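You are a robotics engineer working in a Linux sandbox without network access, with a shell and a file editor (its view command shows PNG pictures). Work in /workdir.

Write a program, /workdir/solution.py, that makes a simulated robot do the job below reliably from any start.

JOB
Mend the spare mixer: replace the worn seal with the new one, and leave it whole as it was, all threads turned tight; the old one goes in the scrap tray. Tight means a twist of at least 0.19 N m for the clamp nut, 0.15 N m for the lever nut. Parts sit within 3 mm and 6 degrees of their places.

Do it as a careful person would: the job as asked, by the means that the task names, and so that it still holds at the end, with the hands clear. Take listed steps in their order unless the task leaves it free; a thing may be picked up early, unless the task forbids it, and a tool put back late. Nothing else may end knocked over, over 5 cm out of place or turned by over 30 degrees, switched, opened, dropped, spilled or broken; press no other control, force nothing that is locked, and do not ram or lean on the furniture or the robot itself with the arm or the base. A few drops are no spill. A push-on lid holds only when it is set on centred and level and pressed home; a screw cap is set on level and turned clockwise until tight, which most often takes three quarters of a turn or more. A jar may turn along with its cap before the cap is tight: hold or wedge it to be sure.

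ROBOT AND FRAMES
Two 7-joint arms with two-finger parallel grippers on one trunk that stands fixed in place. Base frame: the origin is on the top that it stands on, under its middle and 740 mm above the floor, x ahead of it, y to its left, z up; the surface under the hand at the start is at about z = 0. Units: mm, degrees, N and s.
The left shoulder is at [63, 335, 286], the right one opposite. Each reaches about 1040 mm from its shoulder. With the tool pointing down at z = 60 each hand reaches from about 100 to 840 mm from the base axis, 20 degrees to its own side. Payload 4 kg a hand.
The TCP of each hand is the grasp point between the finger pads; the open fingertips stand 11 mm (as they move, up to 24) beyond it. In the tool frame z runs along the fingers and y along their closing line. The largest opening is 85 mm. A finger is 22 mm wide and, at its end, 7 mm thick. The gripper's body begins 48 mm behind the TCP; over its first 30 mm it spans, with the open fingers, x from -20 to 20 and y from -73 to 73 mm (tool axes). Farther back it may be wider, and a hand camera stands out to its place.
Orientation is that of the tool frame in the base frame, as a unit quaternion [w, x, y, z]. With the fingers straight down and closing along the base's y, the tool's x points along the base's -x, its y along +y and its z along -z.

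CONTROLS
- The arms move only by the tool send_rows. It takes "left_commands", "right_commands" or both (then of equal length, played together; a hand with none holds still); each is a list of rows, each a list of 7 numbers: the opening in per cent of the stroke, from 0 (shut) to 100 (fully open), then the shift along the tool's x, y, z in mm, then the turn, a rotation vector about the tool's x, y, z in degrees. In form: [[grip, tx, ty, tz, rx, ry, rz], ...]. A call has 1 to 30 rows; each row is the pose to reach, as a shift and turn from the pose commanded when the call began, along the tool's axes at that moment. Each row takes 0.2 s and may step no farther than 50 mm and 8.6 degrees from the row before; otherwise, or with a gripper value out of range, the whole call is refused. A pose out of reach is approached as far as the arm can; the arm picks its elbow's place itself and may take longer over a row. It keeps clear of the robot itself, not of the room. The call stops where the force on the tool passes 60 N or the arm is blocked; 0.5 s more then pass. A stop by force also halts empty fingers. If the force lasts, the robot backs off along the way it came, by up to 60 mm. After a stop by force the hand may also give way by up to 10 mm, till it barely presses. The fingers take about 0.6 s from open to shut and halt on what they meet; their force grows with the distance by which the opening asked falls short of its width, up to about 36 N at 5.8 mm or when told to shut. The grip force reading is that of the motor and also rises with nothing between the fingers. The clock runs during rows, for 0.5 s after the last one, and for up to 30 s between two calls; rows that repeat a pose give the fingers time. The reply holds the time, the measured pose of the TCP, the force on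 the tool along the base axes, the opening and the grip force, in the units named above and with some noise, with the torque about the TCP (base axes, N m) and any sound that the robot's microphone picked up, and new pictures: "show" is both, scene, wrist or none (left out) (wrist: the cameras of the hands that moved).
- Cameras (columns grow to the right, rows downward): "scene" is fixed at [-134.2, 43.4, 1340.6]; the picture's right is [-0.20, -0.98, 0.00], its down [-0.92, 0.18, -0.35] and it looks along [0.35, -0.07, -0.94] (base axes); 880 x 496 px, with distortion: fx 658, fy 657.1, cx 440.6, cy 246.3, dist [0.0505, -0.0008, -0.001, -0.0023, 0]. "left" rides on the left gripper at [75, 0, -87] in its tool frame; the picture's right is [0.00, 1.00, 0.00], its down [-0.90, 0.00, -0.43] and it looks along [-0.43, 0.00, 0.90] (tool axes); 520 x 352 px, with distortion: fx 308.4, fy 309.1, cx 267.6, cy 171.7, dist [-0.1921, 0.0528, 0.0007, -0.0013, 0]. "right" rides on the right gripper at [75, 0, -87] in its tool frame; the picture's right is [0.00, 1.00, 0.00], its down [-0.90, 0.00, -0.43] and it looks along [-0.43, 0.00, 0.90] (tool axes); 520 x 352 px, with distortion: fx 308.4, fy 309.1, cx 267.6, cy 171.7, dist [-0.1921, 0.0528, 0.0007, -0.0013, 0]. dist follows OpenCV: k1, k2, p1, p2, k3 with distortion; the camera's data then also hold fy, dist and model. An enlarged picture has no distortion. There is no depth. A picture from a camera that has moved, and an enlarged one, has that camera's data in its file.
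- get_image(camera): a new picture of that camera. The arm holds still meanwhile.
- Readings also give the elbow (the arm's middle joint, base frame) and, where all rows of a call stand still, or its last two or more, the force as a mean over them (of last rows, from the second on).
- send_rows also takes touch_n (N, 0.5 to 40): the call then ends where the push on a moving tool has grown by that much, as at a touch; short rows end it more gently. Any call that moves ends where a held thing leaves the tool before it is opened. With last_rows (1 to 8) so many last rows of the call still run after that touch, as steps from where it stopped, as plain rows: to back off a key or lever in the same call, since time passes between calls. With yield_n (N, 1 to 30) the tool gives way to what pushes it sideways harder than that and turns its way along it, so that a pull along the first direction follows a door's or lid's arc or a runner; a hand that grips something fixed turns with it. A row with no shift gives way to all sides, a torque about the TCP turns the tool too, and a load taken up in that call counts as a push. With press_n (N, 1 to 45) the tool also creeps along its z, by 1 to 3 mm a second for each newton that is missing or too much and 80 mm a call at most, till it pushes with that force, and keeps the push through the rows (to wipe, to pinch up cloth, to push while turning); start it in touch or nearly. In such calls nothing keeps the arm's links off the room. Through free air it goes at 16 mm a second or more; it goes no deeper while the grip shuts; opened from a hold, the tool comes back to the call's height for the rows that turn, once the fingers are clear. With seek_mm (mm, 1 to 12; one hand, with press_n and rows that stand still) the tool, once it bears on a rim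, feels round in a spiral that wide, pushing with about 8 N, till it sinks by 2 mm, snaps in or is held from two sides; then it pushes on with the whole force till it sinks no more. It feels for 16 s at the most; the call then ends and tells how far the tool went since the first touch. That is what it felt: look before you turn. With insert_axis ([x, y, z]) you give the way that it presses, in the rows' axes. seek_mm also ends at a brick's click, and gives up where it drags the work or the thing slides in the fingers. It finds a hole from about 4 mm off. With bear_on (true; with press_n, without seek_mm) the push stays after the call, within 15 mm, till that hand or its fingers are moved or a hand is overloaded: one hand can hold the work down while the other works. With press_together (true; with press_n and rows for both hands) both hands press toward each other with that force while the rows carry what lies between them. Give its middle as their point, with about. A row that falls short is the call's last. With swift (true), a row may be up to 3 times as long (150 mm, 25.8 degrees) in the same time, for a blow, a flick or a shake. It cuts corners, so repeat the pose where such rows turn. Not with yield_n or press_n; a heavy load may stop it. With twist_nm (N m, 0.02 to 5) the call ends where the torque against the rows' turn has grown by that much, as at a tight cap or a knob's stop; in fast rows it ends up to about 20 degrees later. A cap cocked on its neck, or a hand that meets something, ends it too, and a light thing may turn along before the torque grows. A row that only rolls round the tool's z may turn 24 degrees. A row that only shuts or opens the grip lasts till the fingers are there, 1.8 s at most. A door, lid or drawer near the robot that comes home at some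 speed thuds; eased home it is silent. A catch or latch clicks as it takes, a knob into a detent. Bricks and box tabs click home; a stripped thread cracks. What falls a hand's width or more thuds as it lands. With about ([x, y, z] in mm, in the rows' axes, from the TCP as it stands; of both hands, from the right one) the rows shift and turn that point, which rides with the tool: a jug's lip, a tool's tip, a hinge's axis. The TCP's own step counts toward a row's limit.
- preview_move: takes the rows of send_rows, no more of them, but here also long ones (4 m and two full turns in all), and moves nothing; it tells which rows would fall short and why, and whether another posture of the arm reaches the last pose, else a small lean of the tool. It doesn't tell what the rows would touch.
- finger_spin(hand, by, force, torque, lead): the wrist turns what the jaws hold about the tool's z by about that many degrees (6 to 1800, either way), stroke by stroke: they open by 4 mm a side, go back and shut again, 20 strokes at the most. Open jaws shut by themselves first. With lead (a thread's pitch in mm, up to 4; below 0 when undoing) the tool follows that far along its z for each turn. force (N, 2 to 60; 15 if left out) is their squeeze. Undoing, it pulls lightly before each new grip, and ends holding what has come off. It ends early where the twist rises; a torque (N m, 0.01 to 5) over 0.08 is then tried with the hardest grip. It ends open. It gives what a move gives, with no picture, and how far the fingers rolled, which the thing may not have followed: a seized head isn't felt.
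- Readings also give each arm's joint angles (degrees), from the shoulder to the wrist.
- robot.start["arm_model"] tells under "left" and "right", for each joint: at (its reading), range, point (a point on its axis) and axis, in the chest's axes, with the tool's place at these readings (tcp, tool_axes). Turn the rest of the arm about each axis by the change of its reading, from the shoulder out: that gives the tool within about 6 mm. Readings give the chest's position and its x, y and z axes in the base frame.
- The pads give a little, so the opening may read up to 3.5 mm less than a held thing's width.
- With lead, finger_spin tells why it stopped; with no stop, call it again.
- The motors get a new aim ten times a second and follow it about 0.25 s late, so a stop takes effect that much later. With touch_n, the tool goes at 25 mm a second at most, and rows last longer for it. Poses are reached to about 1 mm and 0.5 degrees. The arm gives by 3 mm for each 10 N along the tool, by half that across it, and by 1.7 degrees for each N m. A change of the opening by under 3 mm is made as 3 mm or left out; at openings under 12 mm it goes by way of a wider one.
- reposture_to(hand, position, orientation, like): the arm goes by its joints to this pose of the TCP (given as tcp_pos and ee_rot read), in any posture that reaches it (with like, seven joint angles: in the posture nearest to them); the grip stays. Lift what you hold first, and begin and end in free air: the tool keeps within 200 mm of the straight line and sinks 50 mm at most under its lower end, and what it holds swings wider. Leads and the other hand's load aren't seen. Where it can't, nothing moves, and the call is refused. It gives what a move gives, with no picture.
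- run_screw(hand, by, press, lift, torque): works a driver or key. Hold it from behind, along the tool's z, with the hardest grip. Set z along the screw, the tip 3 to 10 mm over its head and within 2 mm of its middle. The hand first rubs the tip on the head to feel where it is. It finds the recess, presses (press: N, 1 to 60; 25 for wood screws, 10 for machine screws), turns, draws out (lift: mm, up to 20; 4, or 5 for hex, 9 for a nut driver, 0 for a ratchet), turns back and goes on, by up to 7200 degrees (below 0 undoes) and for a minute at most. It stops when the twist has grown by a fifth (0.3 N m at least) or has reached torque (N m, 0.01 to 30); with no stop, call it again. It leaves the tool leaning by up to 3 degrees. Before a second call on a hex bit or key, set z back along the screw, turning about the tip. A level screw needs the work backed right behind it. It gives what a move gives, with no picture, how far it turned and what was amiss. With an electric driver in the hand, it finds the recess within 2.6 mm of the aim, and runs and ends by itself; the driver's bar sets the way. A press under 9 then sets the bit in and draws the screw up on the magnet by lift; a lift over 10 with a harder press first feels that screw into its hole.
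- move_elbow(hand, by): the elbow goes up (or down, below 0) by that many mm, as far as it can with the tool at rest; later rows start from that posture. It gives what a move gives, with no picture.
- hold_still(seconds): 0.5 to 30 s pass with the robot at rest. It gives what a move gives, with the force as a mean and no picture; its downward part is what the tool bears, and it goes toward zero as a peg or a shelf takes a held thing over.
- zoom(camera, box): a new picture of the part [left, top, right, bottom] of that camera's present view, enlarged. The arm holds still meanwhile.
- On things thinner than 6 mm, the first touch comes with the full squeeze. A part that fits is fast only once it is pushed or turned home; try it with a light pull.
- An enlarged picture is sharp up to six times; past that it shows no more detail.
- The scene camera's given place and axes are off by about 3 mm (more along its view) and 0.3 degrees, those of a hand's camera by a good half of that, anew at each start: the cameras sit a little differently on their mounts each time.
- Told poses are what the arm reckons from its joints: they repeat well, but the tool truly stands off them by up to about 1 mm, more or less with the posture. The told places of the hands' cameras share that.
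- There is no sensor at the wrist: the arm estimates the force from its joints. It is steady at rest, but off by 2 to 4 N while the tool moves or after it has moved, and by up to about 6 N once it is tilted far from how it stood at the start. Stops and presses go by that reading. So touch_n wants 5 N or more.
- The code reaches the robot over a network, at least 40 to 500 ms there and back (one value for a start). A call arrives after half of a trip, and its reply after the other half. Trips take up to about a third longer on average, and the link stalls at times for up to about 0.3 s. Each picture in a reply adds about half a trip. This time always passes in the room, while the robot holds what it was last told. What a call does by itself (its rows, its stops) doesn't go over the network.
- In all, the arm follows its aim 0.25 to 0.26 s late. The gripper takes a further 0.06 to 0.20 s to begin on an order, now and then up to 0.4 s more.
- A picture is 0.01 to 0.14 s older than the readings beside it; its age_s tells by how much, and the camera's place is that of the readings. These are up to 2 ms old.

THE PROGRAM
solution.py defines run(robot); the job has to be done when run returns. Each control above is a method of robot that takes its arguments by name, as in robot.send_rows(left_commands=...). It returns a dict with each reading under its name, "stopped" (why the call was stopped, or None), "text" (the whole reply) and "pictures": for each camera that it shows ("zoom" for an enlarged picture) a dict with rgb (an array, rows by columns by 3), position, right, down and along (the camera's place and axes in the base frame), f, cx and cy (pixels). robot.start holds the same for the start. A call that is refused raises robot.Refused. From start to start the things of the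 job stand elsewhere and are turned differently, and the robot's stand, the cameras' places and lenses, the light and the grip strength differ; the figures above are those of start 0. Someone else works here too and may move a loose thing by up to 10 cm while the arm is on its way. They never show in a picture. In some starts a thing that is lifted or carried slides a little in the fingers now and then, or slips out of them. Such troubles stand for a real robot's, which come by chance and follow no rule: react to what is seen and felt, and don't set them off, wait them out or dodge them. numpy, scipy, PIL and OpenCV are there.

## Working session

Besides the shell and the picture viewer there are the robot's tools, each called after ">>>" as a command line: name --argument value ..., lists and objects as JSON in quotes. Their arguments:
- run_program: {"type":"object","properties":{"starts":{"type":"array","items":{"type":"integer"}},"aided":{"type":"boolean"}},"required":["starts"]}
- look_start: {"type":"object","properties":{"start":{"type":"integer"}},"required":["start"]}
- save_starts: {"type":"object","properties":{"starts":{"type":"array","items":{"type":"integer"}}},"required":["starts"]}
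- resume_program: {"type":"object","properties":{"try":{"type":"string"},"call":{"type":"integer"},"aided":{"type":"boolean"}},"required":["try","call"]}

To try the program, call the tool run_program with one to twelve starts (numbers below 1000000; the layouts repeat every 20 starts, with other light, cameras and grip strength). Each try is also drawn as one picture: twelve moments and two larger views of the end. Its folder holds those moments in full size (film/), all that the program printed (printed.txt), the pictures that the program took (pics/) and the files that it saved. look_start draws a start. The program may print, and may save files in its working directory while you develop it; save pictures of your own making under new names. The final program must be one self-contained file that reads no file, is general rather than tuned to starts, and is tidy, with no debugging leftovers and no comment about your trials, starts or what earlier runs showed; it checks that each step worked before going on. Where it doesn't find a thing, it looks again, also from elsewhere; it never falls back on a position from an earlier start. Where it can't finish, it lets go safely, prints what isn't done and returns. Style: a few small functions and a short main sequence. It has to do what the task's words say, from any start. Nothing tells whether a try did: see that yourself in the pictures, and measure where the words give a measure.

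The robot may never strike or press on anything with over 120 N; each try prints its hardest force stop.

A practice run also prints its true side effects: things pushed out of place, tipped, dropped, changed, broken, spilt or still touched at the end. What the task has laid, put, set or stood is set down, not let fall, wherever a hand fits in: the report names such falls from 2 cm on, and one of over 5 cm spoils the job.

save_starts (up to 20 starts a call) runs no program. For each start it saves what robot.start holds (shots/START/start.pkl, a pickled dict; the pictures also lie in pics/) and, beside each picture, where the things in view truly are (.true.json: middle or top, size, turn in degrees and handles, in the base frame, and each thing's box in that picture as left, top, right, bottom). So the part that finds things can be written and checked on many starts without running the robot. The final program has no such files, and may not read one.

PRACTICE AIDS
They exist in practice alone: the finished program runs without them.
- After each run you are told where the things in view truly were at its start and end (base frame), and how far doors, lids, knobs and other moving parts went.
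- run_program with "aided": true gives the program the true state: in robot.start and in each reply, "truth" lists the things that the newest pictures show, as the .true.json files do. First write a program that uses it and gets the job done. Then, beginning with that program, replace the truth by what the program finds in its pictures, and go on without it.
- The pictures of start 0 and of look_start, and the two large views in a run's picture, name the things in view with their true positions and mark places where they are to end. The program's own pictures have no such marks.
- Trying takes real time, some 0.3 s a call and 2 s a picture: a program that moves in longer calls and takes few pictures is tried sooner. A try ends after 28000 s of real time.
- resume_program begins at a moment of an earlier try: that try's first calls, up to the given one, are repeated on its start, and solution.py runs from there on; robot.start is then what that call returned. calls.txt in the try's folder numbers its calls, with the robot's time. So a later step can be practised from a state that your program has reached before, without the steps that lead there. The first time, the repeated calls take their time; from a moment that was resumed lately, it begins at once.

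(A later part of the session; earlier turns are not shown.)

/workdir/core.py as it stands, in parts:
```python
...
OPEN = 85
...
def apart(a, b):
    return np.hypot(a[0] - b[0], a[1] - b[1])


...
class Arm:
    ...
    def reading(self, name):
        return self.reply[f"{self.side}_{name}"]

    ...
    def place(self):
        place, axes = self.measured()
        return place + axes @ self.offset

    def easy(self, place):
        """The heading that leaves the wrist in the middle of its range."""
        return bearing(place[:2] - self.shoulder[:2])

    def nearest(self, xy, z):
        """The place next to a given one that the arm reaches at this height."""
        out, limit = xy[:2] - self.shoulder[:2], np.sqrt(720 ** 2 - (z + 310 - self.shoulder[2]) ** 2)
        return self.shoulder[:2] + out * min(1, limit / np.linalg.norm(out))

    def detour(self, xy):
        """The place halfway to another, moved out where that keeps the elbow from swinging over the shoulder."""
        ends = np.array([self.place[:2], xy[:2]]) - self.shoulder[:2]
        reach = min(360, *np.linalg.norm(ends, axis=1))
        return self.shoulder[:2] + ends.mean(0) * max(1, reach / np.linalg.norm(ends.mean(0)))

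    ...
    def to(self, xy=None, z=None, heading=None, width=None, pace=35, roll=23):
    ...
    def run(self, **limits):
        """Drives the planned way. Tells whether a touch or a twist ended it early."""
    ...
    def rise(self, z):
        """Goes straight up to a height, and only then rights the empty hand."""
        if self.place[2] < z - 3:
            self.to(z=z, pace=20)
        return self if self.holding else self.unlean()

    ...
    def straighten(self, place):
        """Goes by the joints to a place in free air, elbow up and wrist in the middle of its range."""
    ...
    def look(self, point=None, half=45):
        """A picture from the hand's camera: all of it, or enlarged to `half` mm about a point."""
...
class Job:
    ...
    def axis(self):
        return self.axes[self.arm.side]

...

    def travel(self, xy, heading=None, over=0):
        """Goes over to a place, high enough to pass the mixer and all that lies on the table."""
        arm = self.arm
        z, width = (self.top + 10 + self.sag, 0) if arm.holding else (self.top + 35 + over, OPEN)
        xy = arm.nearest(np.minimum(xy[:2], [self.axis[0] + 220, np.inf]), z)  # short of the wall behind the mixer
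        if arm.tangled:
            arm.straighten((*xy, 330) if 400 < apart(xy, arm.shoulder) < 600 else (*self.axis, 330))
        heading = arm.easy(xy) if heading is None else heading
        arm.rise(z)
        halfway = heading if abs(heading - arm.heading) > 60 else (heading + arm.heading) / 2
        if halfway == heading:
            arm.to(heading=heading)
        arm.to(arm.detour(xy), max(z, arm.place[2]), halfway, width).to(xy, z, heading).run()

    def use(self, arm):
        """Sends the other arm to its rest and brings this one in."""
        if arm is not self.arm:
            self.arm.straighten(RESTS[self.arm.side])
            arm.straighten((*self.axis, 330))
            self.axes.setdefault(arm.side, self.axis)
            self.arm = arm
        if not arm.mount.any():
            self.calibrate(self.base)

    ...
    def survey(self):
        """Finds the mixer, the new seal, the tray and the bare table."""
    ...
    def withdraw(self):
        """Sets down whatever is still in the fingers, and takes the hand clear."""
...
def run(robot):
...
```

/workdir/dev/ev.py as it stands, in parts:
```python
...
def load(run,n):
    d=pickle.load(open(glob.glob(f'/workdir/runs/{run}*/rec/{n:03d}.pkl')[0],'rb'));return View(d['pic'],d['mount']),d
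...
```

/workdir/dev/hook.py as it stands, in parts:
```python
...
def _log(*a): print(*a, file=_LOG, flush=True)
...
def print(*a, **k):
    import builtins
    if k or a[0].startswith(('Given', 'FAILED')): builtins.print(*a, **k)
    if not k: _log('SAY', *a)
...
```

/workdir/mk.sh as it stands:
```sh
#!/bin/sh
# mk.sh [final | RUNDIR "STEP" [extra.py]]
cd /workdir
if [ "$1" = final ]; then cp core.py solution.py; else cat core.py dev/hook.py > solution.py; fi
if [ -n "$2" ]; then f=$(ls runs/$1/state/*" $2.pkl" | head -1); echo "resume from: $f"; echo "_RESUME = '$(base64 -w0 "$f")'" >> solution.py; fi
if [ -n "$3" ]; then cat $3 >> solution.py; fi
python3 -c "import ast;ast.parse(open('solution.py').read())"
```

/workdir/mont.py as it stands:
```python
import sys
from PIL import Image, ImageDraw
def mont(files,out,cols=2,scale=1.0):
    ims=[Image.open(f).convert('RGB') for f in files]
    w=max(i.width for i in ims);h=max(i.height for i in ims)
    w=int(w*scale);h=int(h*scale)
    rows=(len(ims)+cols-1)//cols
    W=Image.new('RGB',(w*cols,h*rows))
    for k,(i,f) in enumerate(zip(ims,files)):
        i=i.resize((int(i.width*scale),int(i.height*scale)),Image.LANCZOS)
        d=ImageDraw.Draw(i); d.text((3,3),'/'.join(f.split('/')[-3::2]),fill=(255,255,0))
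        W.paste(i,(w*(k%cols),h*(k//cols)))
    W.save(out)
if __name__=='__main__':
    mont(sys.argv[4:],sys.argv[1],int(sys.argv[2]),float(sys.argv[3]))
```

>>> run_program --starts '[400,401,402,403,404,405,406,407,408,409]'

```text
start 400: the program ran to its end; ended at 840 s after 394 calls; force stops 0; side effects: none; picture: runs/052_start400/film.png
truly, at the start (base frame, mm): new seal middle [215.0, 46.0, 22.0], turned -119.0 degrees; mixer lever middle [246.0, -120.0, 162.0], turned -90.0 degrees; chrome cover middle [279.0, -120.0, 111.0], turned -90.0 degrees; lever nut middle [279.0, -120.0, 174.0], turned -90.0 degrees; scrap tray top [349.0, 111.0, 4.0], turned -105.0 degrees; yellow plum jar middle [289.0, -380.0, 35.0], turned -90.0 degrees; scrap tray middle [349.0, 111.0, 13.0], turned -105.0 degrees; glass lid middle [309.0, -290.0, 7.0], turned -90.0 degrees; spare mixer leaflet middle [538.0, -109.0, 133.0], turned -91.0 degrees; glass lid middle [219.0, -295.0, 7.0], turned -90.0 degrees
truly, at the end (base frame, mm): mixer cartridge middle [280.0, -119.0, 135.0], turned -90.0 degrees; mixer lever middle [246.0, -118.0, 162.0], turned -91.0 degrees; chrome cover middle [279.0, -120.0, 111.0], turned -90.0 degrees; lever nut middle [280.0, -119.0, 174.0], turned 112.0 degrees; worn seal middle [350.0, 110.0, 8.0], turned -39.0 degrees; scrap tray top [349.0, 111.0, 4.0], turned -105.0 degrees; spare mixer leaflet middle [538.0, -109.0, 133.0], turned -91.0 degrees; glass lid middle [309.0, -290.0, 7.0], turned -90.0 degrees; seal stand middle [216.0, 47.0, 9.0], turned 61.0 degrees; glass lid middle [219.0, -295.0, 7.0], turned -90.0 degrees; preserving rack middle [289.0, -640.0, 15.0], turned -90.0 degrees; yellow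 plum jar middle [284.0, -470.0, 35.0], turned -90.0 degrees; preserving leaflet middle [546.0, -640.0, 133.0], turned -90.0 degrees; yellow plum jar middle [289.0, -380.0, 35.0], turned -90.0 degrees; cherry jar middle [194.0, -475.0, 35.0], turned -90.0 degrees; scrap tray middle [349.0, 111.0, 13.0], turned -105.0 degrees

start 401: the program ran to its end; ended at 929 s after 414 calls; force stops 0; side effects: none; picture: runs/052_start401/film.png
truly, at the start (base frame, mm): new seal middle [146.0, 138.0, 22.0], turned -58.0 degrees; mixer lever middle [246.0, -20.0, 162.0], turned -90.0 degrees; chrome cover middle [279.0, -20.0, 111.0], turned -90.0 degrees; lever nut middle [279.0, -20.0, 174.0], turned -90.0 degrees; scrap tray top [363.0, 148.0, 4.0], turned -79.0 degrees; spare mixer leaflet middle [550.0, -24.0, 133.0], turned -90.0 degrees; glass lid middle [309.0, -190.0, 7.0], turned -90.0 degrees; scrap tray middle [363.0, 148.0, 13.0], turned -79.0 degrees; yellow plum jar middle [289.0, -280.0, 35.0], turned -90.0 degrees; glass lid middle [219.0, -195.0, 7.0], turned -90.0 degrees; glass lid middle [379.0, -280.0, 7.0], turned -90.0 degrees; cherry jar middle [199.0, -285.0, 35.0], turned -90.0 degrees; seal stand middle [146.0, 138.0, 9.0], turned 122.0 degrees; yellow plum jar middle [284.0, -370.0, 35.0], turned -90.0 degrees
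truly, at the end (base frame, mm): mixer lever middle [247.0, -20.0, 162.0], turned -90.0 degrees; chrome cover middle [279.0, -20.0, 111.0], turned -91.0 degrees; lever nut middle [279.0, -20.0, 174.0], turned 125.0 degrees; worn seal middle [367.0, 148.0, 8.0], turned -20.0 degrees; scrap tray top [363.0, 148.0, 4.0], turned -79.0 degrees; spare mixer leaflet middle [550.0, -24.0, 133.0], turned -90.0 degrees; glass lid middle [309.0, -190.0, 7.0], turned -90.0 degrees; glass lid middle [219.0, -195.0, 7.0], turned -90.0 degrees; scrap tray middle [363.0, 148.0, 13.0], turned -79.0 degrees; seal stand middle [145.0, 138.0, 9.0], turned 122.0 degrees; preserving rack middle [289.0, -540.0, 15.0], turned -90.0 degrees; yellow plum jar middle [289.0, -280.0, 35.0], turned -90.0 degrees; preserving leaflet middle [546.0, -540.0, 133.0], turned -90.0 degrees; cherry jar middle [199.0, -285.0, 35.0], turned -90.0 degrees; glass lid middle [379.0, -280.0, 7.0], turned -90.0 degrees; yellow plum jar middle [284.0, -370.0, 35.0], turned -90.0 degrees

start 402: the program ran to its end; ended at 915 s after 418 calls; force stops 0; side effects: none; picture: runs/052_start402/film.png
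truly, at the start (base frame, mm): new seal middle [217.0, 153.0, 22.0], turned -83.0 degrees; mixer lever middle [296.0, -20.0, 162.0], turned -90.0 degrees; chrome cover middle [329.0, -20.0, 111.0], turned -90.0 degrees; lever nut middle [329.0, -20.0, 174.0], turned -90.0 degrees; scrap tray top [393.0, 211.0, 4.0], turned -68.0 degrees; yellow plum jar middle [339.0, -280.0, 35.0], turned -90.0 degrees; spare mixer leaflet middle [585.0, 7.0, 133.0], turned -89.0 degrees; glass lid middle [359.0, -190.0, 7.0], turned -90.0 degrees; glass lid middle [429.0, -280.0, 7.0], turned -90.0 degrees; glass lid middle [269.0, -195.0, 7.0], turned -90.0 degrees; cherry jar middle [249.0, -285.0, 35.0], turned -90.0 degrees; yellow plum jar middle [334.0, -370.0, 35.0], turned -90.0 degrees; glass lid middle [424.0, -375.0, 7.0], turned -90.0 degrees
truly, at the end (base frame, mm): mixer lever middle [296.0, -19.0, 162.0], turned -91.0 degrees; chrome cover middle [329.0, -20.0, 111.0], turned -89.0 degrees; lever nut middle [329.0, -19.0, 174.0], turned 116.0 degrees; worn seal middle [396.0, 212.0, 8.0], turned -12.0 degrees; scrap tray top [393.0, 211.0, 4.0], turned -68.0 degrees; spare mixer leaflet middle [585.0, 7.0, 133.0], turned -89.0 degrees; glass lid middle [359.0, -190.0, 7.0], turned -90.0 degrees; glass lid middle [269.0, -195.0, 7.0], turned -90.0 degrees; seal stand middle [216.0, 153.0, 9.0], turned 98.0 degrees; preserving rack middle [339.0, -540.0, 15.0], turned -90.0 degrees; yellow plum jar middle [339.0, -280.0, 35.0], turned -90.0 degrees; scrap tray middle [393.0, 211.0, 13.0], turned -68.0 degrees; cherry jar middle [249.0, -285.0, 35.0], turned -90.0 degrees; glass lid middle [429.0, -280.0, 7.0], turned -90.0 degrees; preserving leaflet middle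 [596.0, -540.0, 133.0], turned -90.0 degrees; cherry jar middle [244.0, -375.0, 35.0], turned -90.0 degrees

start 403: the program ran to its end; ended at 917 s after 405 calls; force stops 0; side effects: none; picture: runs/052_start403/film.png
truly, at the start (base frame, mm): new seal middle [156.0, 6.0, 22.0], turned -71.0 degrees; mixer lever middle [246.0, -120.0, 162.0], turned -90.0 degrees; chrome cover middle [279.0, -120.0, 111.0], turned -90.0 degrees; lever nut middle [279.0, -120.0, 174.0], turned -90.0 degrees; scrap tray top [345.0, 117.0, 4.0], turned -87.0 degrees; scrap tray middle [345.0, 117.0, 13.0], turned -87.0 degrees; spare mixer leaflet middle [540.0, -127.0, 133.0], turned -88.0 degrees; seal stand middle [156.0, 6.0, 9.0], turned 109.0 degrees; yellow plum jar middle [289.0, -380.0, 35.0], turned -90.0 degrees; glass lid middle [309.0, -290.0, 7.0], turned -90.0 degrees
truly, at the end (base frame, mm): mixer lever middle [246.0, -119.0, 162.0], turned -91.0 degrees; chrome cover middle [279.0, -120.0, 111.0], turned -90.0 degrees; lever nut middle [279.0, -119.0, 174.0], turned 107.0 degrees; worn seal middle [350.0, 116.0, 8.0], turned -22.0 degrees; scrap tray top [345.0, 117.0, 4.0], turned -87.0 degrees; spare mixer leaflet middle [540.0, -127.0, 133.0], turned -88.0 degrees; glass lid middle [309.0, -290.0, 7.0], turned -90.0 degrees; seal stand middle [156.0, 6.0, 9.0], turned 109.0 degrees; glass lid middle [219.0, -295.0, 7.0], turned -90.0 degrees; preserving rack middle [289.0, -640.0, 15.0], turned -90.0 degrees; yellow plum jar middle [284.0, -470.0, 35.0], turned -90.0 degrees; preserving leaflet middle [546.0, -640.0, 133.0], turned -90.0 degrees; yellow plum jar middle [289.0, -380.0, 35.0], turned -90.0 degrees; cherry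 jar middle [194.0, -475.0, 35.0], turned -90.0 degrees; scrap tray middle [345.0, 117.0, 13.0], turned -87.0 degrees; cherry jar middle [199.0, -385.0, 35.0], turned -90.0 degrees

start 404: the program ran to its end; ended at 995 s after 461 calls; force stops 0; side effects: none; picture: runs/052_start404/film.png
truly, at the start (base frame, mm): new seal middle [122.0, -16.0, 22.0], turned -109.0 degrees; mixer lever middle [246.0, -120.0, 162.0], turned -90.0 degrees; chrome cover middle [279.0, -120.0, 111.0], turned -90.0 degrees; lever nut middle [279.0, -120.0, 174.0], turned -90.0 degrees; scrap tray top [348.0, 2.0, 4.0], turned -11.0 degrees; spare mixer leaflet middle [536.0, -22.0, 133.0], turned -91.0 degrees; yellow plum jar middle [289.0, -380.0, 35.0], turned -90.0 degrees; glass lid middle [309.0, -290.0, 7.0], turned -90.0 degrees; glass lid middle [379.0, -380.0, 7.0], turned -90.0 degrees; cherry jar middle [199.0, -385.0, 35.0], turned -90.0 degrees; yellow plum jar middle [284.0, -470.0, 35.0], turned -90.0 degrees; scrap tray middle [348.0, 2.0, 13.0], turned -11.0 degrees; glass lid middle [219.0, -295.0, 7.0], turned -90.0 degrees; glass lid middle [374.0, -475.0, 7.0], turned -90.0 degrees; cherry jar middle [194.0, -475.0, 35.0], turned -90.0 degrees
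truly, at the end (base frame, mm): mixer lever middle [246.0, -120.0, 162.0], turned -91.0 degrees; chrome cover middle [279.0, -120.0, 111.0], turned -95.0 degrees; lever nut middle [279.0, -120.0, 174.0], turned 110.0 degrees; worn seal middle [349.0, -2.0, 8.0], turned -126.0 degrees; scrap tray top [348.0, 2.0, 4.0], turned -11.0 degrees; scrap tray middle [348.0, 2.0, 13.0], turned -11.0 degrees; glass lid middle [309.0, -290.0, 7.0], turned -90.0 degrees; spare mixer leaflet middle [536.0, -22.0, 133.0], turned -91.0 degrees; glass lid middle [219.0, -295.0, 7.0], turned -90.0 degrees; seal stand middle [122.0, -16.0, 9.0], turned 71.0 degrees; preserving rack middle [289.0, -640.0, 15.0], turned -90.0 degrees; yellow plum jar middle [284.0, -470.0, 35.0], turned -90.0 degrees; preserving leaflet middle [546.0, -640.0, 133.0], turned -90.0 degrees; yellow plum jar middle [289.0, -380.0, 35.0], turned -90.0 degrees; cherry jar middle [194.0, -475.0, 35.0], turned -90.0 degrees; cherry jar middle [199.0, -385.0, 35.0], turned -90.0 degrees
lever: the lever is no longer there
lever: it slipped out of the fingers

start 405: the program ran to its end; ended at 924 s after 407 calls; force stops 0; side effects: none; picture: runs/052_start405/film.png
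truly, at the start (base frame, mm): new seal middle [329.0, 37.0, 22.0], turned -53.0 degrees; mixer lever middle [346.0, -120.0, 162.0], turned -90.0 degrees; chrome cover middle [379.0, -120.0, 111.0], turned -90.0 degrees; lever nut middle [379.0, -120.0, 174.0], turned -90.0 degrees; scrap tray top [466.0, 68.0, 4.0], turned -120.0 degrees; glass lid middle [409.0, -290.0, 7.0], turned -90.0 degrees; yellow plum jar middle [389.0, -380.0, 35.0], turned -90.0 degrees; glass lid middle [319.0, -295.0, 7.0], turned -90.0 degrees; spare mixer leaflet middle [653.0, -137.0, 133.0], turned -90.0 degrees; cherry jar middle [299.0, -385.0, 35.0], turned -90.0 degrees; glass lid middle [479.0, -380.0, 7.0], turned -90.0 degrees; scrap tray middle [466.0, 68.0, 13.0], turned -120.0 degrees; yellow plum jar middle [384.0, -470.0, 35.0], turned -90.0 degrees; cherry jar middle [294.0, -475.0, 35.0], turned -90.0 degrees
truly, at the end (base frame, mm): mixer lever middle [346.0, -120.0, 162.0], turned -91.0 degrees; chrome cover middle [379.0, -120.0, 111.0], turned -90.0 degrees; lever nut middle [379.0, -120.0, 174.0], turned 126.0 degrees; worn seal middle [470.0, 65.0, 8.0], turned -62.0 degrees; scrap tray top [466.0, 68.0, 4.0], turned -120.0 degrees; seal stand middle [328.0, 36.0, 9.0], turned 127.0 degrees; glass lid middle [409.0, -290.0, 7.0], turned -90.0 degrees; spare mixer leaflet middle [653.0, -137.0, 133.0], turned -90.0 degrees; glass lid middle [319.0, -295.0, 7.0], turned -90.0 degrees; cherry jar middle [294.0, -475.0, 35.0], turned -90.0 degrees; scrap tray middle [466.0, 68.0, 13.0], turned -120.0 degrees; preserving rack middle [389.0, -640.0, 15.0], turned -90.0 degrees; yellow plum jar middle [389.0, -380.0, 35.0], turned -90.0 degrees; yellow plum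 jar middle [384.0, -470.0, 35.0], turned -90.0 degrees; cherry jar middle [299.0, -385.0, 35.0], turned -90.0 degrees; glass lid middle [479.0, -380.0, 7.0], turned -90.0 degrees

start 406: the program ran to its end; ended at 926 s after 407 calls; force stops 0; side effects: none; picture: runs/052_start406/film.png
truly, at the start (base frame, mm): new seal middle [302.0, 83.0, 22.0], turned -97.0 degrees; mixer lever middle [296.0, -70.0, 162.0], turned -90.0 degrees; chrome cover middle [329.0, -70.0, 111.0], turned -90.0 degrees; lever nut middle [329.0, -70.0, 174.0], turned -90.0 degrees; scrap tray top [413.0, 168.0, 4.0], turned -94.0 degrees; yellow plum jar middle [339.0, -330.0, 35.0], turned -90.0 degrees; glass lid middle [359.0, -240.0, 7.0], turned -90.0 degrees; glass lid middle [269.0, -245.0, 7.0], turned -90.0 degrees; cherry jar middle [249.0, -335.0, 35.0], turned -90.0 degrees; spare mixer leaflet middle [597.0, -98.0, 133.0], turned -90.0 degrees; glass lid middle [429.0, -330.0, 7.0], turned -90.0 degrees; yellow plum jar middle [334.0, -420.0, 35.0], turned -90.0 degrees; cherry jar middle [244.0, -425.0, 35.0], turned -90.0 degrees
truly, at the end (base frame, mm): mixer cartridge middle [329.0, -69.0, 135.0], turned -90.0 degrees; mixer lever middle [296.0, -69.0, 162.0], turned -91.0 degrees; chrome cover middle [329.0, -70.0, 111.0], turned -92.0 degrees; lever nut middle [329.0, -69.0, 174.0], turned 119.0 degrees; worn seal middle [414.0, 168.0, 8.0], turned -35.0 degrees; scrap tray top [413.0, 168.0, 4.0], turned -94.0 degrees; seal stand middle [302.0, 83.0, 9.0], turned 83.0 degrees; spare mixer leaflet middle [597.0, -98.0, 133.0], turned -90.0 degrees; glass lid middle [359.0, -240.0, 7.0], turned -90.0 degrees; glass lid middle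 [269.0, -245.0, 7.0], turned -90.0 degrees; preserving rack middle [339.0, -590.0, 15.0], turned -90.0 degrees; yellow plum jar middle [339.0, -330.0, 35.0], turned -90.0 degrees; cherry jar middle [249.0, -335.0, 35.0], turned -90.0 degrees; yellow plum jar middle [334.0, -420.0, 35.0], turned -90.0 degrees; cherry jar middle [244.0, -425.0, 35.0], turned -90.0 degrees; scrap tray middle [413.0, 168.0, 13.0], turned -94.0 degrees

start 407: the program ran to its end; ended at 915 s after 400 calls; force stops 0; side effects: none; picture: runs/052_start407/film.png
truly, at the start (base frame, mm): new seal middle [228.0, -45.0, 22.0], turned -91.0 degrees; mixer lever middle [346.0, -120.0, 162.0], turned -90.0 degrees; chrome cover middle [379.0, -120.0, 111.0], turned -90.0 degrees; lever nut middle [379.0, -120.0, 174.0], turned -90.0 degrees; scrap tray top [440.0, 127.0, 4.0], turned -95.0 degrees; scrap tray middle [440.0, 127.0, 13.0], turned -95.0 degrees; seal stand middle [228.0, -45.0, 9.0], turned 89.0 degrees; spare mixer leaflet middle [649.0, -62.0, 133.0], turned -89.0 degrees; cherry jar middle [299.0, -385.0, 35.0], turned -90.0 degrees; glass lid middle [319.0, -295.0, 7.0], turned -90.0 degrees; yellow plum jar middle [389.0, -380.0, 35.0], turned -90.0 degrees; glass lid middle [409.0, -290.0, 7.0], turned -90.0 degrees
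truly, at the end (base frame, mm): mixer cartridge middle [380.0, -121.0, 135.0], turned -90.0 degrees; mixer lever middle [347.0, -121.0, 162.0], turned -90.0 degrees; chrome cover middle [379.0, -120.0, 111.0], turned -90.0 degrees; lever nut middle [379.0, -121.0, 174.0], turned 118.0 degrees; worn seal middle [441.0, 127.0, 8.0], turned -38.0 degrees; scrap tray top [440.0, 127.0, 4.0], turned -95.0 degrees; glass lid middle [409.0, -290.0, 7.0], turned -90.0 degrees; seal stand middle [227.0, -46.0, 9.0], turned 89.0 degrees; spare mixer leaflet middle [649.0, -62.0, 133.0], turned -89.0 degrees; glass lid middle [319.0, -295.0, 7.0], turned -90.0 degrees; cherry jar middle [294.0, -475.0, 35.0], turned -90.0 degrees; preserving rack middle [389.0, -640.0, 15.0], turned -90.0 degrees; yellow plum jar middle [384.0, -470.0, 35.0], turned -90.0 degrees; yellow plum jar middle [389.0, -380.0, 35.0], turned -90.0 degrees; cherry jar middle [299.0, -385.0, 35.0], turned -90.0 degrees; scrap tray middle [440.0, 127.0, 13.0], turned -95.0 degrees

start 408: the program ran to its end; ended at 903 s after 429 calls; force stops 1, the hardest at 60 N; side effects: none; picture: runs/052_start408/film.png
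truly, at the start (base frame, mm): new seal middle [166.0, 47.0, 22.0], turned -108.0 degrees; mixer lever middle [196.0, -120.0, 162.0], turned -90.0 degrees; chrome cover middle [229.0, -120.0, 111.0], turned -90.0 degrees; lever nut middle [229.0, -120.0, 174.0], turned -90.0 degrees; scrap tray top [297.0, 126.0, 4.0], turned -97.0 degrees; spare mixer leaflet middle [493.0, -100.0, 133.0], turned -88.0 degrees; yellow plum jar middle [239.0, -380.0, 35.0], turned -90.0 degrees; glass lid middle [329.0, -380.0, 7.0], turned -90.0 degrees; glass lid middle [259.0, -290.0, 7.0], turned -90.0 degrees; yellow plum jar middle [234.0, -470.0, 35.0], turned -90.0 degrees; glass lid middle [324.0, -475.0, 7.0], turned -90.0 degrees; scrap tray middle [297.0, 126.0, 13.0], turned -97.0 degrees
truly, at the end (base frame, mm): mixer cartridge middle [229.0, -120.0, 135.0], turned -89.0 degrees; mixer lever middle [196.0, -120.0, 162.0], turned -90.0 degrees; chrome cover middle [229.0, -120.0, 111.0], turned 90.0 degrees; lever nut middle [229.0, -120.0, 174.0], turned 94.0 degrees; worn seal middle [301.0, 126.0, 8.0], turned -27.0 degrees; scrap tray top [297.0, 126.0, 4.0], turned -97.0 degrees; spare mixer leaflet middle [493.0, -100.0, 133.0], turned -88.0 degrees; preserving leaflet middle [496.0, -640.0, 133.0], turned -90.0 degrees; glass lid middle [259.0, -290.0, 7.0], turned -90.0 degrees; seal stand middle [166.0, 45.0, 9.0], turned 72.0 degrees; glass lid middle [169.0, -295.0, 7.0], turned -90.0 degrees; preserving rack middle [239.0, -640.0, 15.0], turned -90.0 degrees; yellow plum jar middle [234.0, -470.0, 35.0], turned -90.0 degrees; yellow plum jar middle [239.0, -380.0, 35.0], turned -90.0 degrees; cherry jar middle [149.0, -385.0, 35.0], turned -90.0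 degrees; glass lid middle [324.0, -475.0, 7.0], turned -90.0 degrees
cover: the left arm did not get there: stopped in row 24 (left hand): the force on the tool passed its limit at 60 N (the readings are from after the stop); the commanded pose is now the measured one

start 409: the program ran to its end; ended at 903 s after 406 calls; force stops 0; side effects: none; picture: runs/052_start409/film.png
truly, at the start (base frame, mm): new seal middle [306.0, 39.0, 22.0], turned -108.0 degrees; mixer lever middle [346.0, -120.0, 162.0], turned -90.0 degrees; chrome cover middle [379.0, -120.0, 111.0], turned -90.0 degrees; lever nut middle [379.0, -120.0, 174.0], turned -90.0 degrees; scrap tray top [448.0, 126.0, 4.0], turned -105.0 degrees; glass lid middle [319.0, -295.0, 7.0], turned -90.0 degrees; cherry jar middle [299.0, -385.0, 35.0], turned -90.0 degrees; seal stand middle [306.0, 39.0, 9.0], turned 72.0 degrees; glass lid middle [409.0, -290.0, 7.0], turned -90.0 degrees; yellow plum jar middle [389.0, -380.0, 35.0], turned -90.0 degrees; scrap tray middle [448.0, 126.0, 13.0], turned -105.0 degrees; spare mixer leaflet middle [636.0, -147.0, 133.0], turned -88.0 degrees
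truly, at the end (base frame, mm): mixer cartridge middle [378.0, -121.0, 135.0], turned -91.0 degrees; mixer lever middle [346.0, -120.0, 162.0], turned -91.0 degrees; chrome cover middle [379.0, -120.0, 111.0], turned -89.0 degrees; lever nut middle [378.0, -121.0, 174.0], turned 125.0 degrees; worn seal middle [454.0, 124.0, 8.0], turned -47.0 degrees; scrap tray top [449.0, 125.0, 4.0], turned -105.0 degrees; spare mixer leaflet middle [636.0, -147.0, 133.0], turned -88.0 degrees; glass lid middle [409.0, -290.0, 7.0], turned -90.0 degrees; seal stand middle [307.0, 39.0, 9.0], turned 72.0 degrees; glass lid middle [319.0, -295.0, 7.0], turned -90.0 degrees; cherry jar middle [294.0, -475.0, 35.0], turned -90.0 degrees; preserving rack middle [389.0, -640.0, 15.0], turned -90.0 degrees; yellow plum jar middle [384.0, -470.0, 35.0], turned -90.0 degrees; yellow plum jar middle [389.0, -380.0, 35.0], turned -90.0 degrees; cherry jar middle [299.0, -385.0, 35.0], turned -90.0 degrees; scrap tray middle [449.0, 125.0, 13.0], turned -105.0 degrees
```

```bash
cd /workdir; cat runs/052_start408/printed.txt; cat dev/cs.sh; sh dev/cs.sh runs/052_start408 2>&1 | cut -c1-1500 | head -40; ls runs/052_start408
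```

```text
cover: the left arm did not get there: stopped in row 24 (left hand): the force on the tool passed its limit at 60 N (the readings are from after the stop); the commanded pose is now the measured one
awk '{c=($4=="send_rows")?"r":($4=="zoom"?"Z":($4=="get_image"?"I":($4=="finger_spin"?"SPIN":"P"))); if(c!="r") printf " %s%s@%d ", c,$1,$2; else printf "."}' /workdir/runs/$1/calls.txt; echo
awk: fatal: cannot open file `/workdir/runs/runs/052_start408/calls.txt' for reading: No such file or directory

calls.txt
film
film.png
pics
printed.txt
solution.py
```

View /workdir/runs/052_start408/film.png

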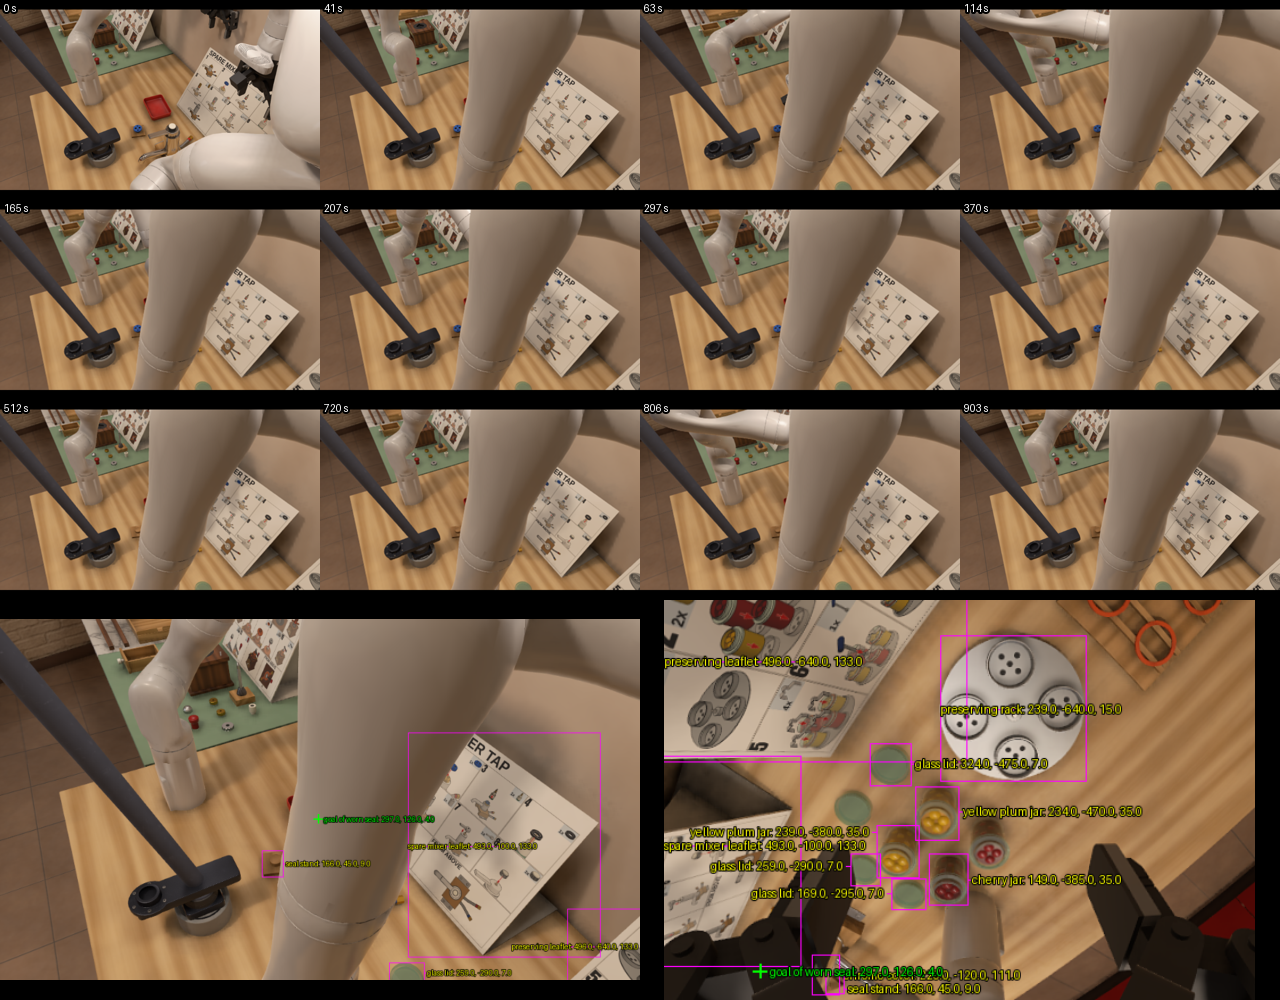

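```bash
cd /workdir; sh dev/cs.sh 052_start408; echo; sh dev/cs.sh 052_start400; cat dev/cp.py; ls runs/052_start408/pics | grep png | wc -l
```

```text
 P1@8  P2@15 . I4@16  Z5@18  Z6@20  P7@23 . I9@26  P10@31 . I12@32  P13@35 . I15@37  P16@39 . I18@41 .. Z21@50 . Z23@52 . Z25@55 . Z27@57 .. Z30@60 ........................... Z58@157 ....... Z66@170 ....... Z74@184 ....... Z82@200 ....... Z90@216 ....... Z98@232 ..................... Z120@295 ....... Z128@309 ....... Z136@320 ....... Z144@335 ....... Z152@352 ....... Z160@368 ...... I167@377 .. Z170@381 ...... I177@394 . I179@396  Z180@397 . I182@400  Z183@401 ... Z187@407 ..... Z193@415 . Z195@418 ...... Z202@428 . I204@433  Z205@435 .. Z208@439 ..... Z214@452 . Z216@455 ... Z220@460 .... Z225@478 . I227@480  Z228@481 ... Z232@488 ..... Z238@497 . Z240@498 ...... Z247@510 . I249@512  Z250@513 .. Z253@516 ..... Z259@529 . Z261@530 ........................... SPIN289@611 . Z291@614 . I293@618  Z294@620 .. Z297@626 ........ Z306@644 ...... I313@655  Z314@656 .. Z317@659 ...... Z324@673 . Z326@674 ......... Z336@693 . I338@696  Z339@698 .. Z342@701 ..... Z348@712 . Z350@714 ...... Z357@725 . I359@727  Z360@728 .. Z363@731 ..... Z369@741 . Z371@742 ... Z375@747 ......................................... SPIN417@886 . Z419@888 . Z421@890 ...... Z428@900 .

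 P1@8  P2@15 . I4@16  Z5@18  Z6@20  P7@24 . I9@27  P10@32 . I12@33  P13@36 . I15@37  P16@40 . I18@42 .. Z21@51 . Z23@53 . Z25@56 . Z27@59 .. Z30@62 ........................... Z58@161 ....... Z66@175 ....... Z74@189 ....... Z82@205 ....... Z90@221 ....... Z98@238 ..................... Z120@300 ....... Z128@315 ....... Z136@330 ....... Z144@348 ....... Z152@364 ....... Z160@380 ...... I167@390 .. Z170@393 ...... I177@406 . I179@408  Z180@409 . I182@412  Z183@413 .. Z186@417 ..... Z192@426 . Z194@428 ...... Z201@439 . I203@443  Z204@445 .. Z207@449 ..... Z213@463 . Z215@465 ...... Z222@476 . I224@483  Z225@484 .. Z228@487 ...... Z235@501 . Z237@502 ...... Z244@514 . I246@516  Z247@517 .. Z250@522 ..... Z256@536 . Z258@538 .......................... SPIN285@614 . Z287@617 . I289@621  Z290@622 .. Z293@625 ..... Z299@638 . Z301@639 ......... Z311@659 . I313@663  Z314@664 .. Z317@667 ..... Z323@679 . Z325@681 ...... Z332@692 . I334@694  Z335@695 .. Z338@698 ..... Z344@709 . Z346@711 .......................................... SPIN389@833 . Z391@835 . Z393@837 .
"""cp.py RUN COLS SCALE FROM TO | N.. : pictures of a clean run by call number"""
import sys,glob,subprocess,os,shutil
run,cols,scale,*ns=sys.argv[1:]
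calls=[l.split() for l in open(f'/workdir/runs/{run}/calls.txt')]
pc=[(int(c[0]),c[1]) for c in calls if c[3] in('zoom','get_image')]
files=[f for f in sorted(glob.glob(f'/workdir/runs/{run}/pics/*.png'),key=lambda f:int(f.split('/')[-1].split('_')[0])) if '/000_' not in f]
assert len(files)==len(pc),(len(files),len(pc))
want=set()
for n in ns:
    a,_,b=n.partition('-'); want|=set(range(int(a),int(b or a)+1))
shutil.rmtree('/tmp/cp',ignore_errors=True); out=[]
for (n,t),f in zip(pc,files):
    if n in want:
        os.makedirs(f'/tmp/cp/{n}@{t}/p'); g=f'/tmp/cp/{n}@{t}/p/'+f.split('/')[-1]; shutil.copy(f,g); out.append(g)
print(len(out)); subprocess.run(['python3','/workdir/mont.py','/tmp/m.png',cols,scale]+out)
82
```

```bash
cd /workdir; sed -n 291,328p runs/052_start408/calls.txt | tr '\n' ';'; echo; python3 dev/cp.py 052_start408 3 1 291-336; python3 - <<'E'
import glob,json
calls=[l.split() for l in open('/workdir/runs/052_start408/calls.txt')]
pc=[(int(c[0]),c[1]) for c in calls if c[3] in('zoom','get_image')]
files=[f for f in sorted(glob.glob('/workdir/runs/052_start408/pics/*.png'),key=lambda f:int(f.split('/')[-1].split('_')[0])) if '/000_' not in f]
for (n,t),f in zip(pc,files):
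    if 98<=n<=128 or 289<=n<=336:
        j=json.load(open(f[:-3]+'json')); print(n,t,f.split('/')[-1],j.get('position'),j.get('right'))
E
```

```text
291 614.0 s zoom;292 618.8 s send_rows;293 618.9 s get_image;294 620.9 s zoom;295 624.6 s send_rows;296 626.0 s send_rows;297 626.1 s zoom;298 627.3 s send_rows;299 628.1 s send_rows;300 630.5 s send_rows;301 632.0 s send_rows;302 638.2 s send_rows;303 640.0 s send_rows;304 642.4 s send_rows;305 644.0 s send_rows;306 644.0 s zoom;307 645.2 s send_rows;308 650.0 s send_rows;309 651.0 s send_rows;310 652.3 s send_rows;311 654.8 s send_rows;312 655.7 s send_rows;313 655.8 s get_image;314 656.8 s zoom;315 658.2 s send_rows;316 659.4 s send_rows;317 659.5 s zoom;318 660.7 s send_rows;319 661.5 s send_rows;320 663.9 s send_rows;321 665.5 s send_rows;322 672.5 s send_rows;323 673.3 s send_rows;324 673.4 s zoom;325 674.6 s send_rows;326 674.7 s zoom;327 676.9 s send_rows;328 682.3 s send_rows;
11
98 232.6 124_zoom.png [252.9, -191.4, 303.4] [-0.9383, -0.3459, 0.002]
120 295.5 150_zoom.png [299.2, -106.2, 239.0] [-1.0, -0.0035, 0.0013]
128 309.3 159_zoom.png [252.5, -191.4, 303.7] [-0.9382, -0.346, -0.0014]
291 614.0 335_zoom.png [252.5, -191.1, 304.5] [-0.9386, -0.345, 0.0041]
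293 618.9 337_left.png [522.1, 290.1, 298.4] [-0.0941, -0.9955, 0.0049]
294 620.9 338_zoom.png [521.9, 289.9, 298.6] [-0.0937, -0.9956, 0.0041]
297 626.1 341_zoom.png [460.6, 300.5, 197.2] [0.5044, 0.8634, -0.0062]
306 644.0 351_zoom.png [505.7, 285.3, 244.4] [-0.1743, -0.9846, -0.017]
313 655.8 358_left.png [521.4, 290.0, 298.6] [-0.0888, -0.996, -0.0031]
314 656.8 359_zoom.png [521.6, 289.8, 298.6] [-0.0891, -0.996, -0.0019]
317 659.5 362_zoom.png [513.3, 285.0, 197.4] [-0.1751, -0.9845, -0.0019]
324 673.4 369_zoom.png [226.7, -143.5, 363.6] [-1.0, 0.0017, -0.0007]
326 674.7 371_zoom.png [227.1, -144.5, 345.1] [-1.0, 0.0014, 0.0014]
336 693.0 382_zoom.png [253.0, -190.9, 303.5] [-0.937, -0.3494, -0.0013]
```

View /tmp/m.png

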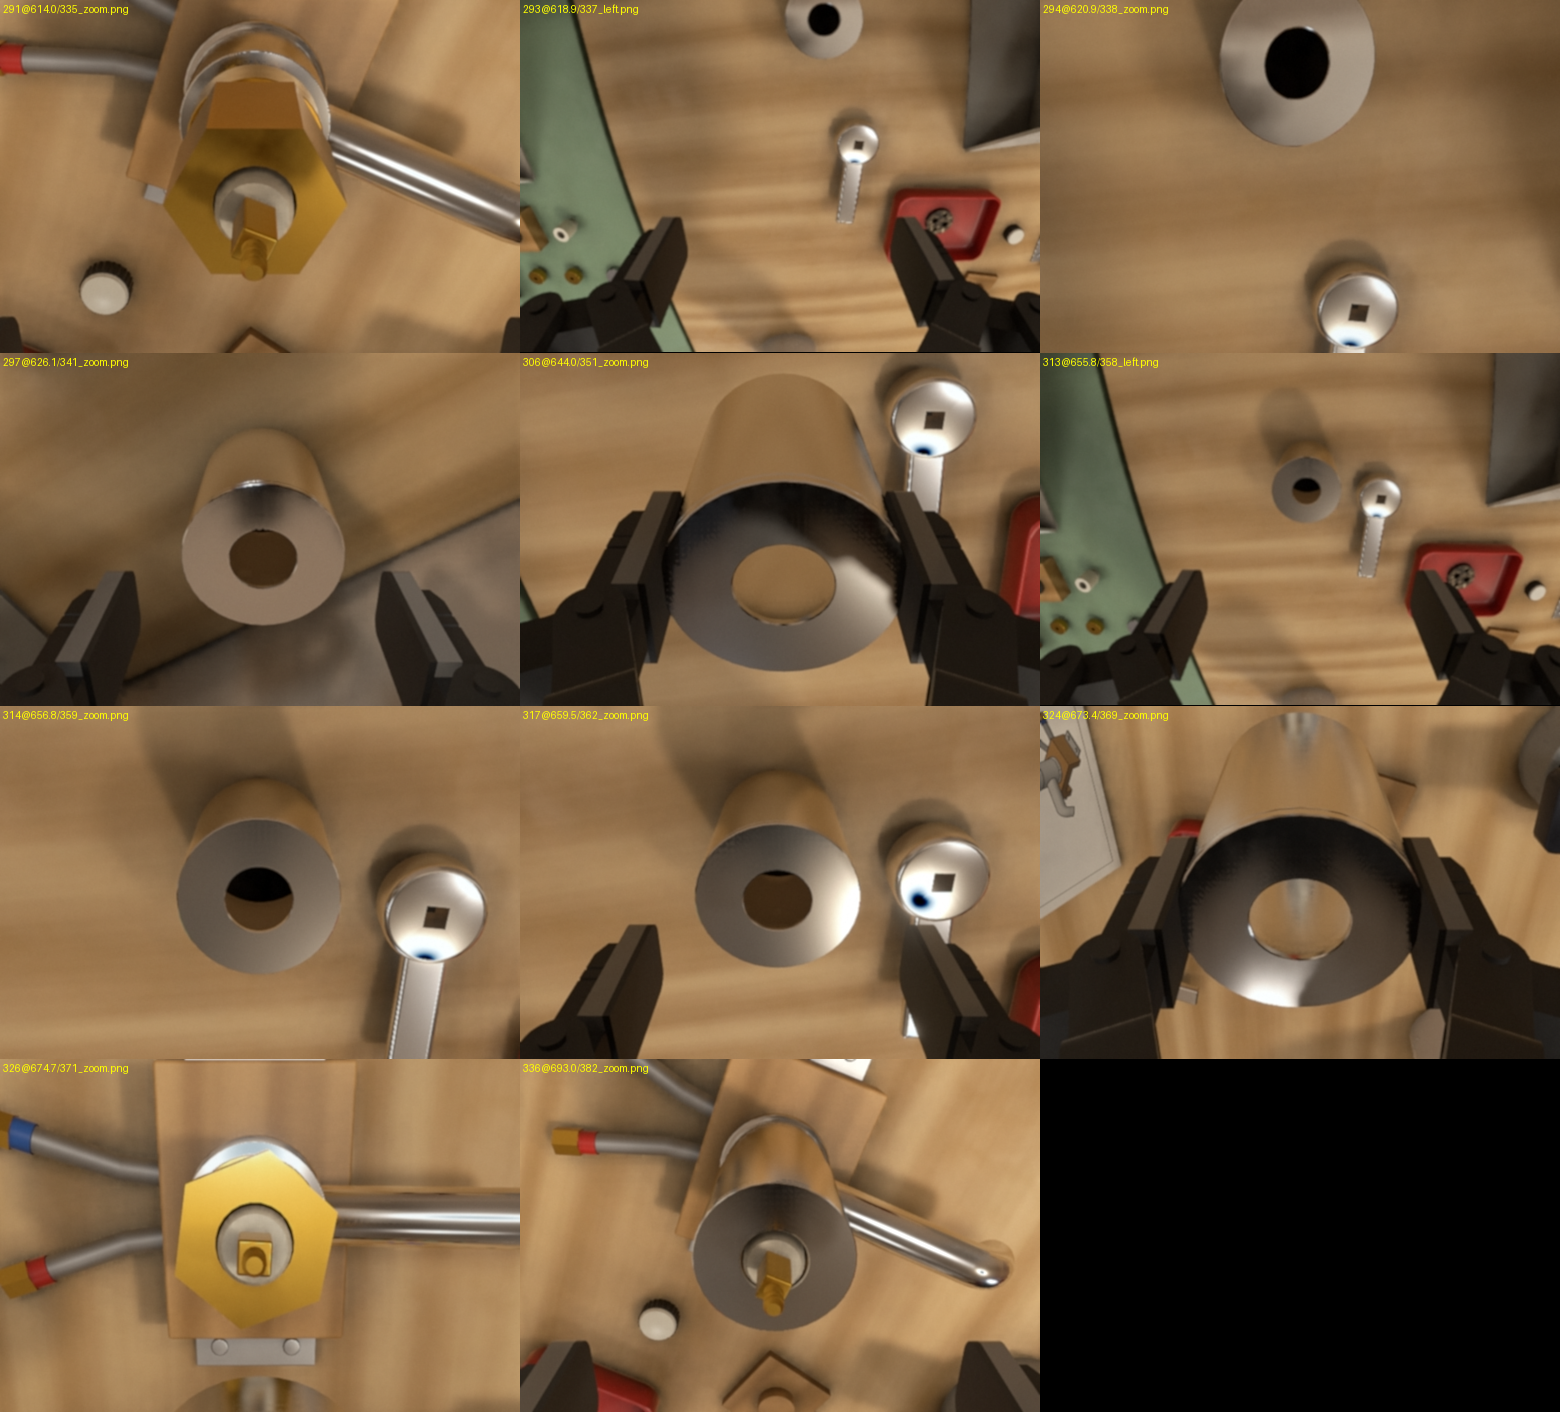

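```bash
cd /workdir; python3 - <<'E'
s=open('core.py').read()
old=s[s.index('    def travel(self'):s.index('    def use(self')]
new='''    def travel(self, xy, heading=None, over=0):
        """Goes over to a place, high enough to pass the mixer and all that lies on the table."""
        arm, limit = self.arm, self.axis[0] + 220  # up to here the hand can turn clear of the wall behind the mixer
        z, width = (self.top + 10 + self.sag, 0) if arm.holding else (self.top + 35 + over, OPEN)
        xy = arm.nearest(np.minimum(xy[:2], [limit, np.inf]), z)
        if arm.place[0] > limit + 10:
            arm.rise(z).to((limit, arm.place[1])).run()
        if arm.tangled:
            arm.straighten((*xy, 330) if 400 < apart(xy, arm.shoulder) < 600 else (*self.axis, 330))
        heading = arm.easy(xy) if heading is None else heading
        arm.rise(z)
        halfway = heading if abs(heading - arm.heading) > 60 else (heading + arm.heading) / 2
        if halfway == heading:
            arm.to(heading=heading)
        arm.to(arm.detour(xy), max(z, arm.place[2]), halfway, width).to(xy, z, heading).run()

'''
s=s.replace(old,new)
open('core.py','w').write(s)
E
diff dev/core_050.py core.py
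cat > dev/x_wall.py <<'E'

_LIMIT = 400
def _run(robot):
    job = Job(robot); job.survey(); arm = job.arm
    spot = np.array([job.axis[0] + 297, 262, 0])
    for fixed in (True, False):
        job.travel(spot, 150); arm.to(spot, 100, width=69).run()
        if fixed:
            job.travel(job.axis); _log('SAY fixed way done', arm.place, arm.heading)
        else:
            arm.rise(230).run()
            hit = arm.to(heading=-60, roll=4).run(touch_n=8)
            _log('SAY turn on the spot: touched', hit, 'heading', arm.heading, arm.reading('ft_force'), arm.place); arm.look()
            job.travel(job.axis)
    job.withdraw()
E
./mk.sh "" "" dev/x_wall.py
```

```text
694c694
<         arm = self.arm
---
>         arm, limit = self.arm, self.axis[0] + 220  # up to here the hand can turn clear of the wall behind the mixer
696c696,698
<         xy = arm.nearest(np.minimum(xy[:2], [self.axis[0] + 220, np.inf]), z)  # short of the wall behind the mixer
---
>         xy = arm.nearest(np.minimum(xy[:2], [limit, np.inf]), z)
>         if arm.place[0] > limit + 10:
>             arm.rise(z).to((limit, arm.place[1])).run()
```

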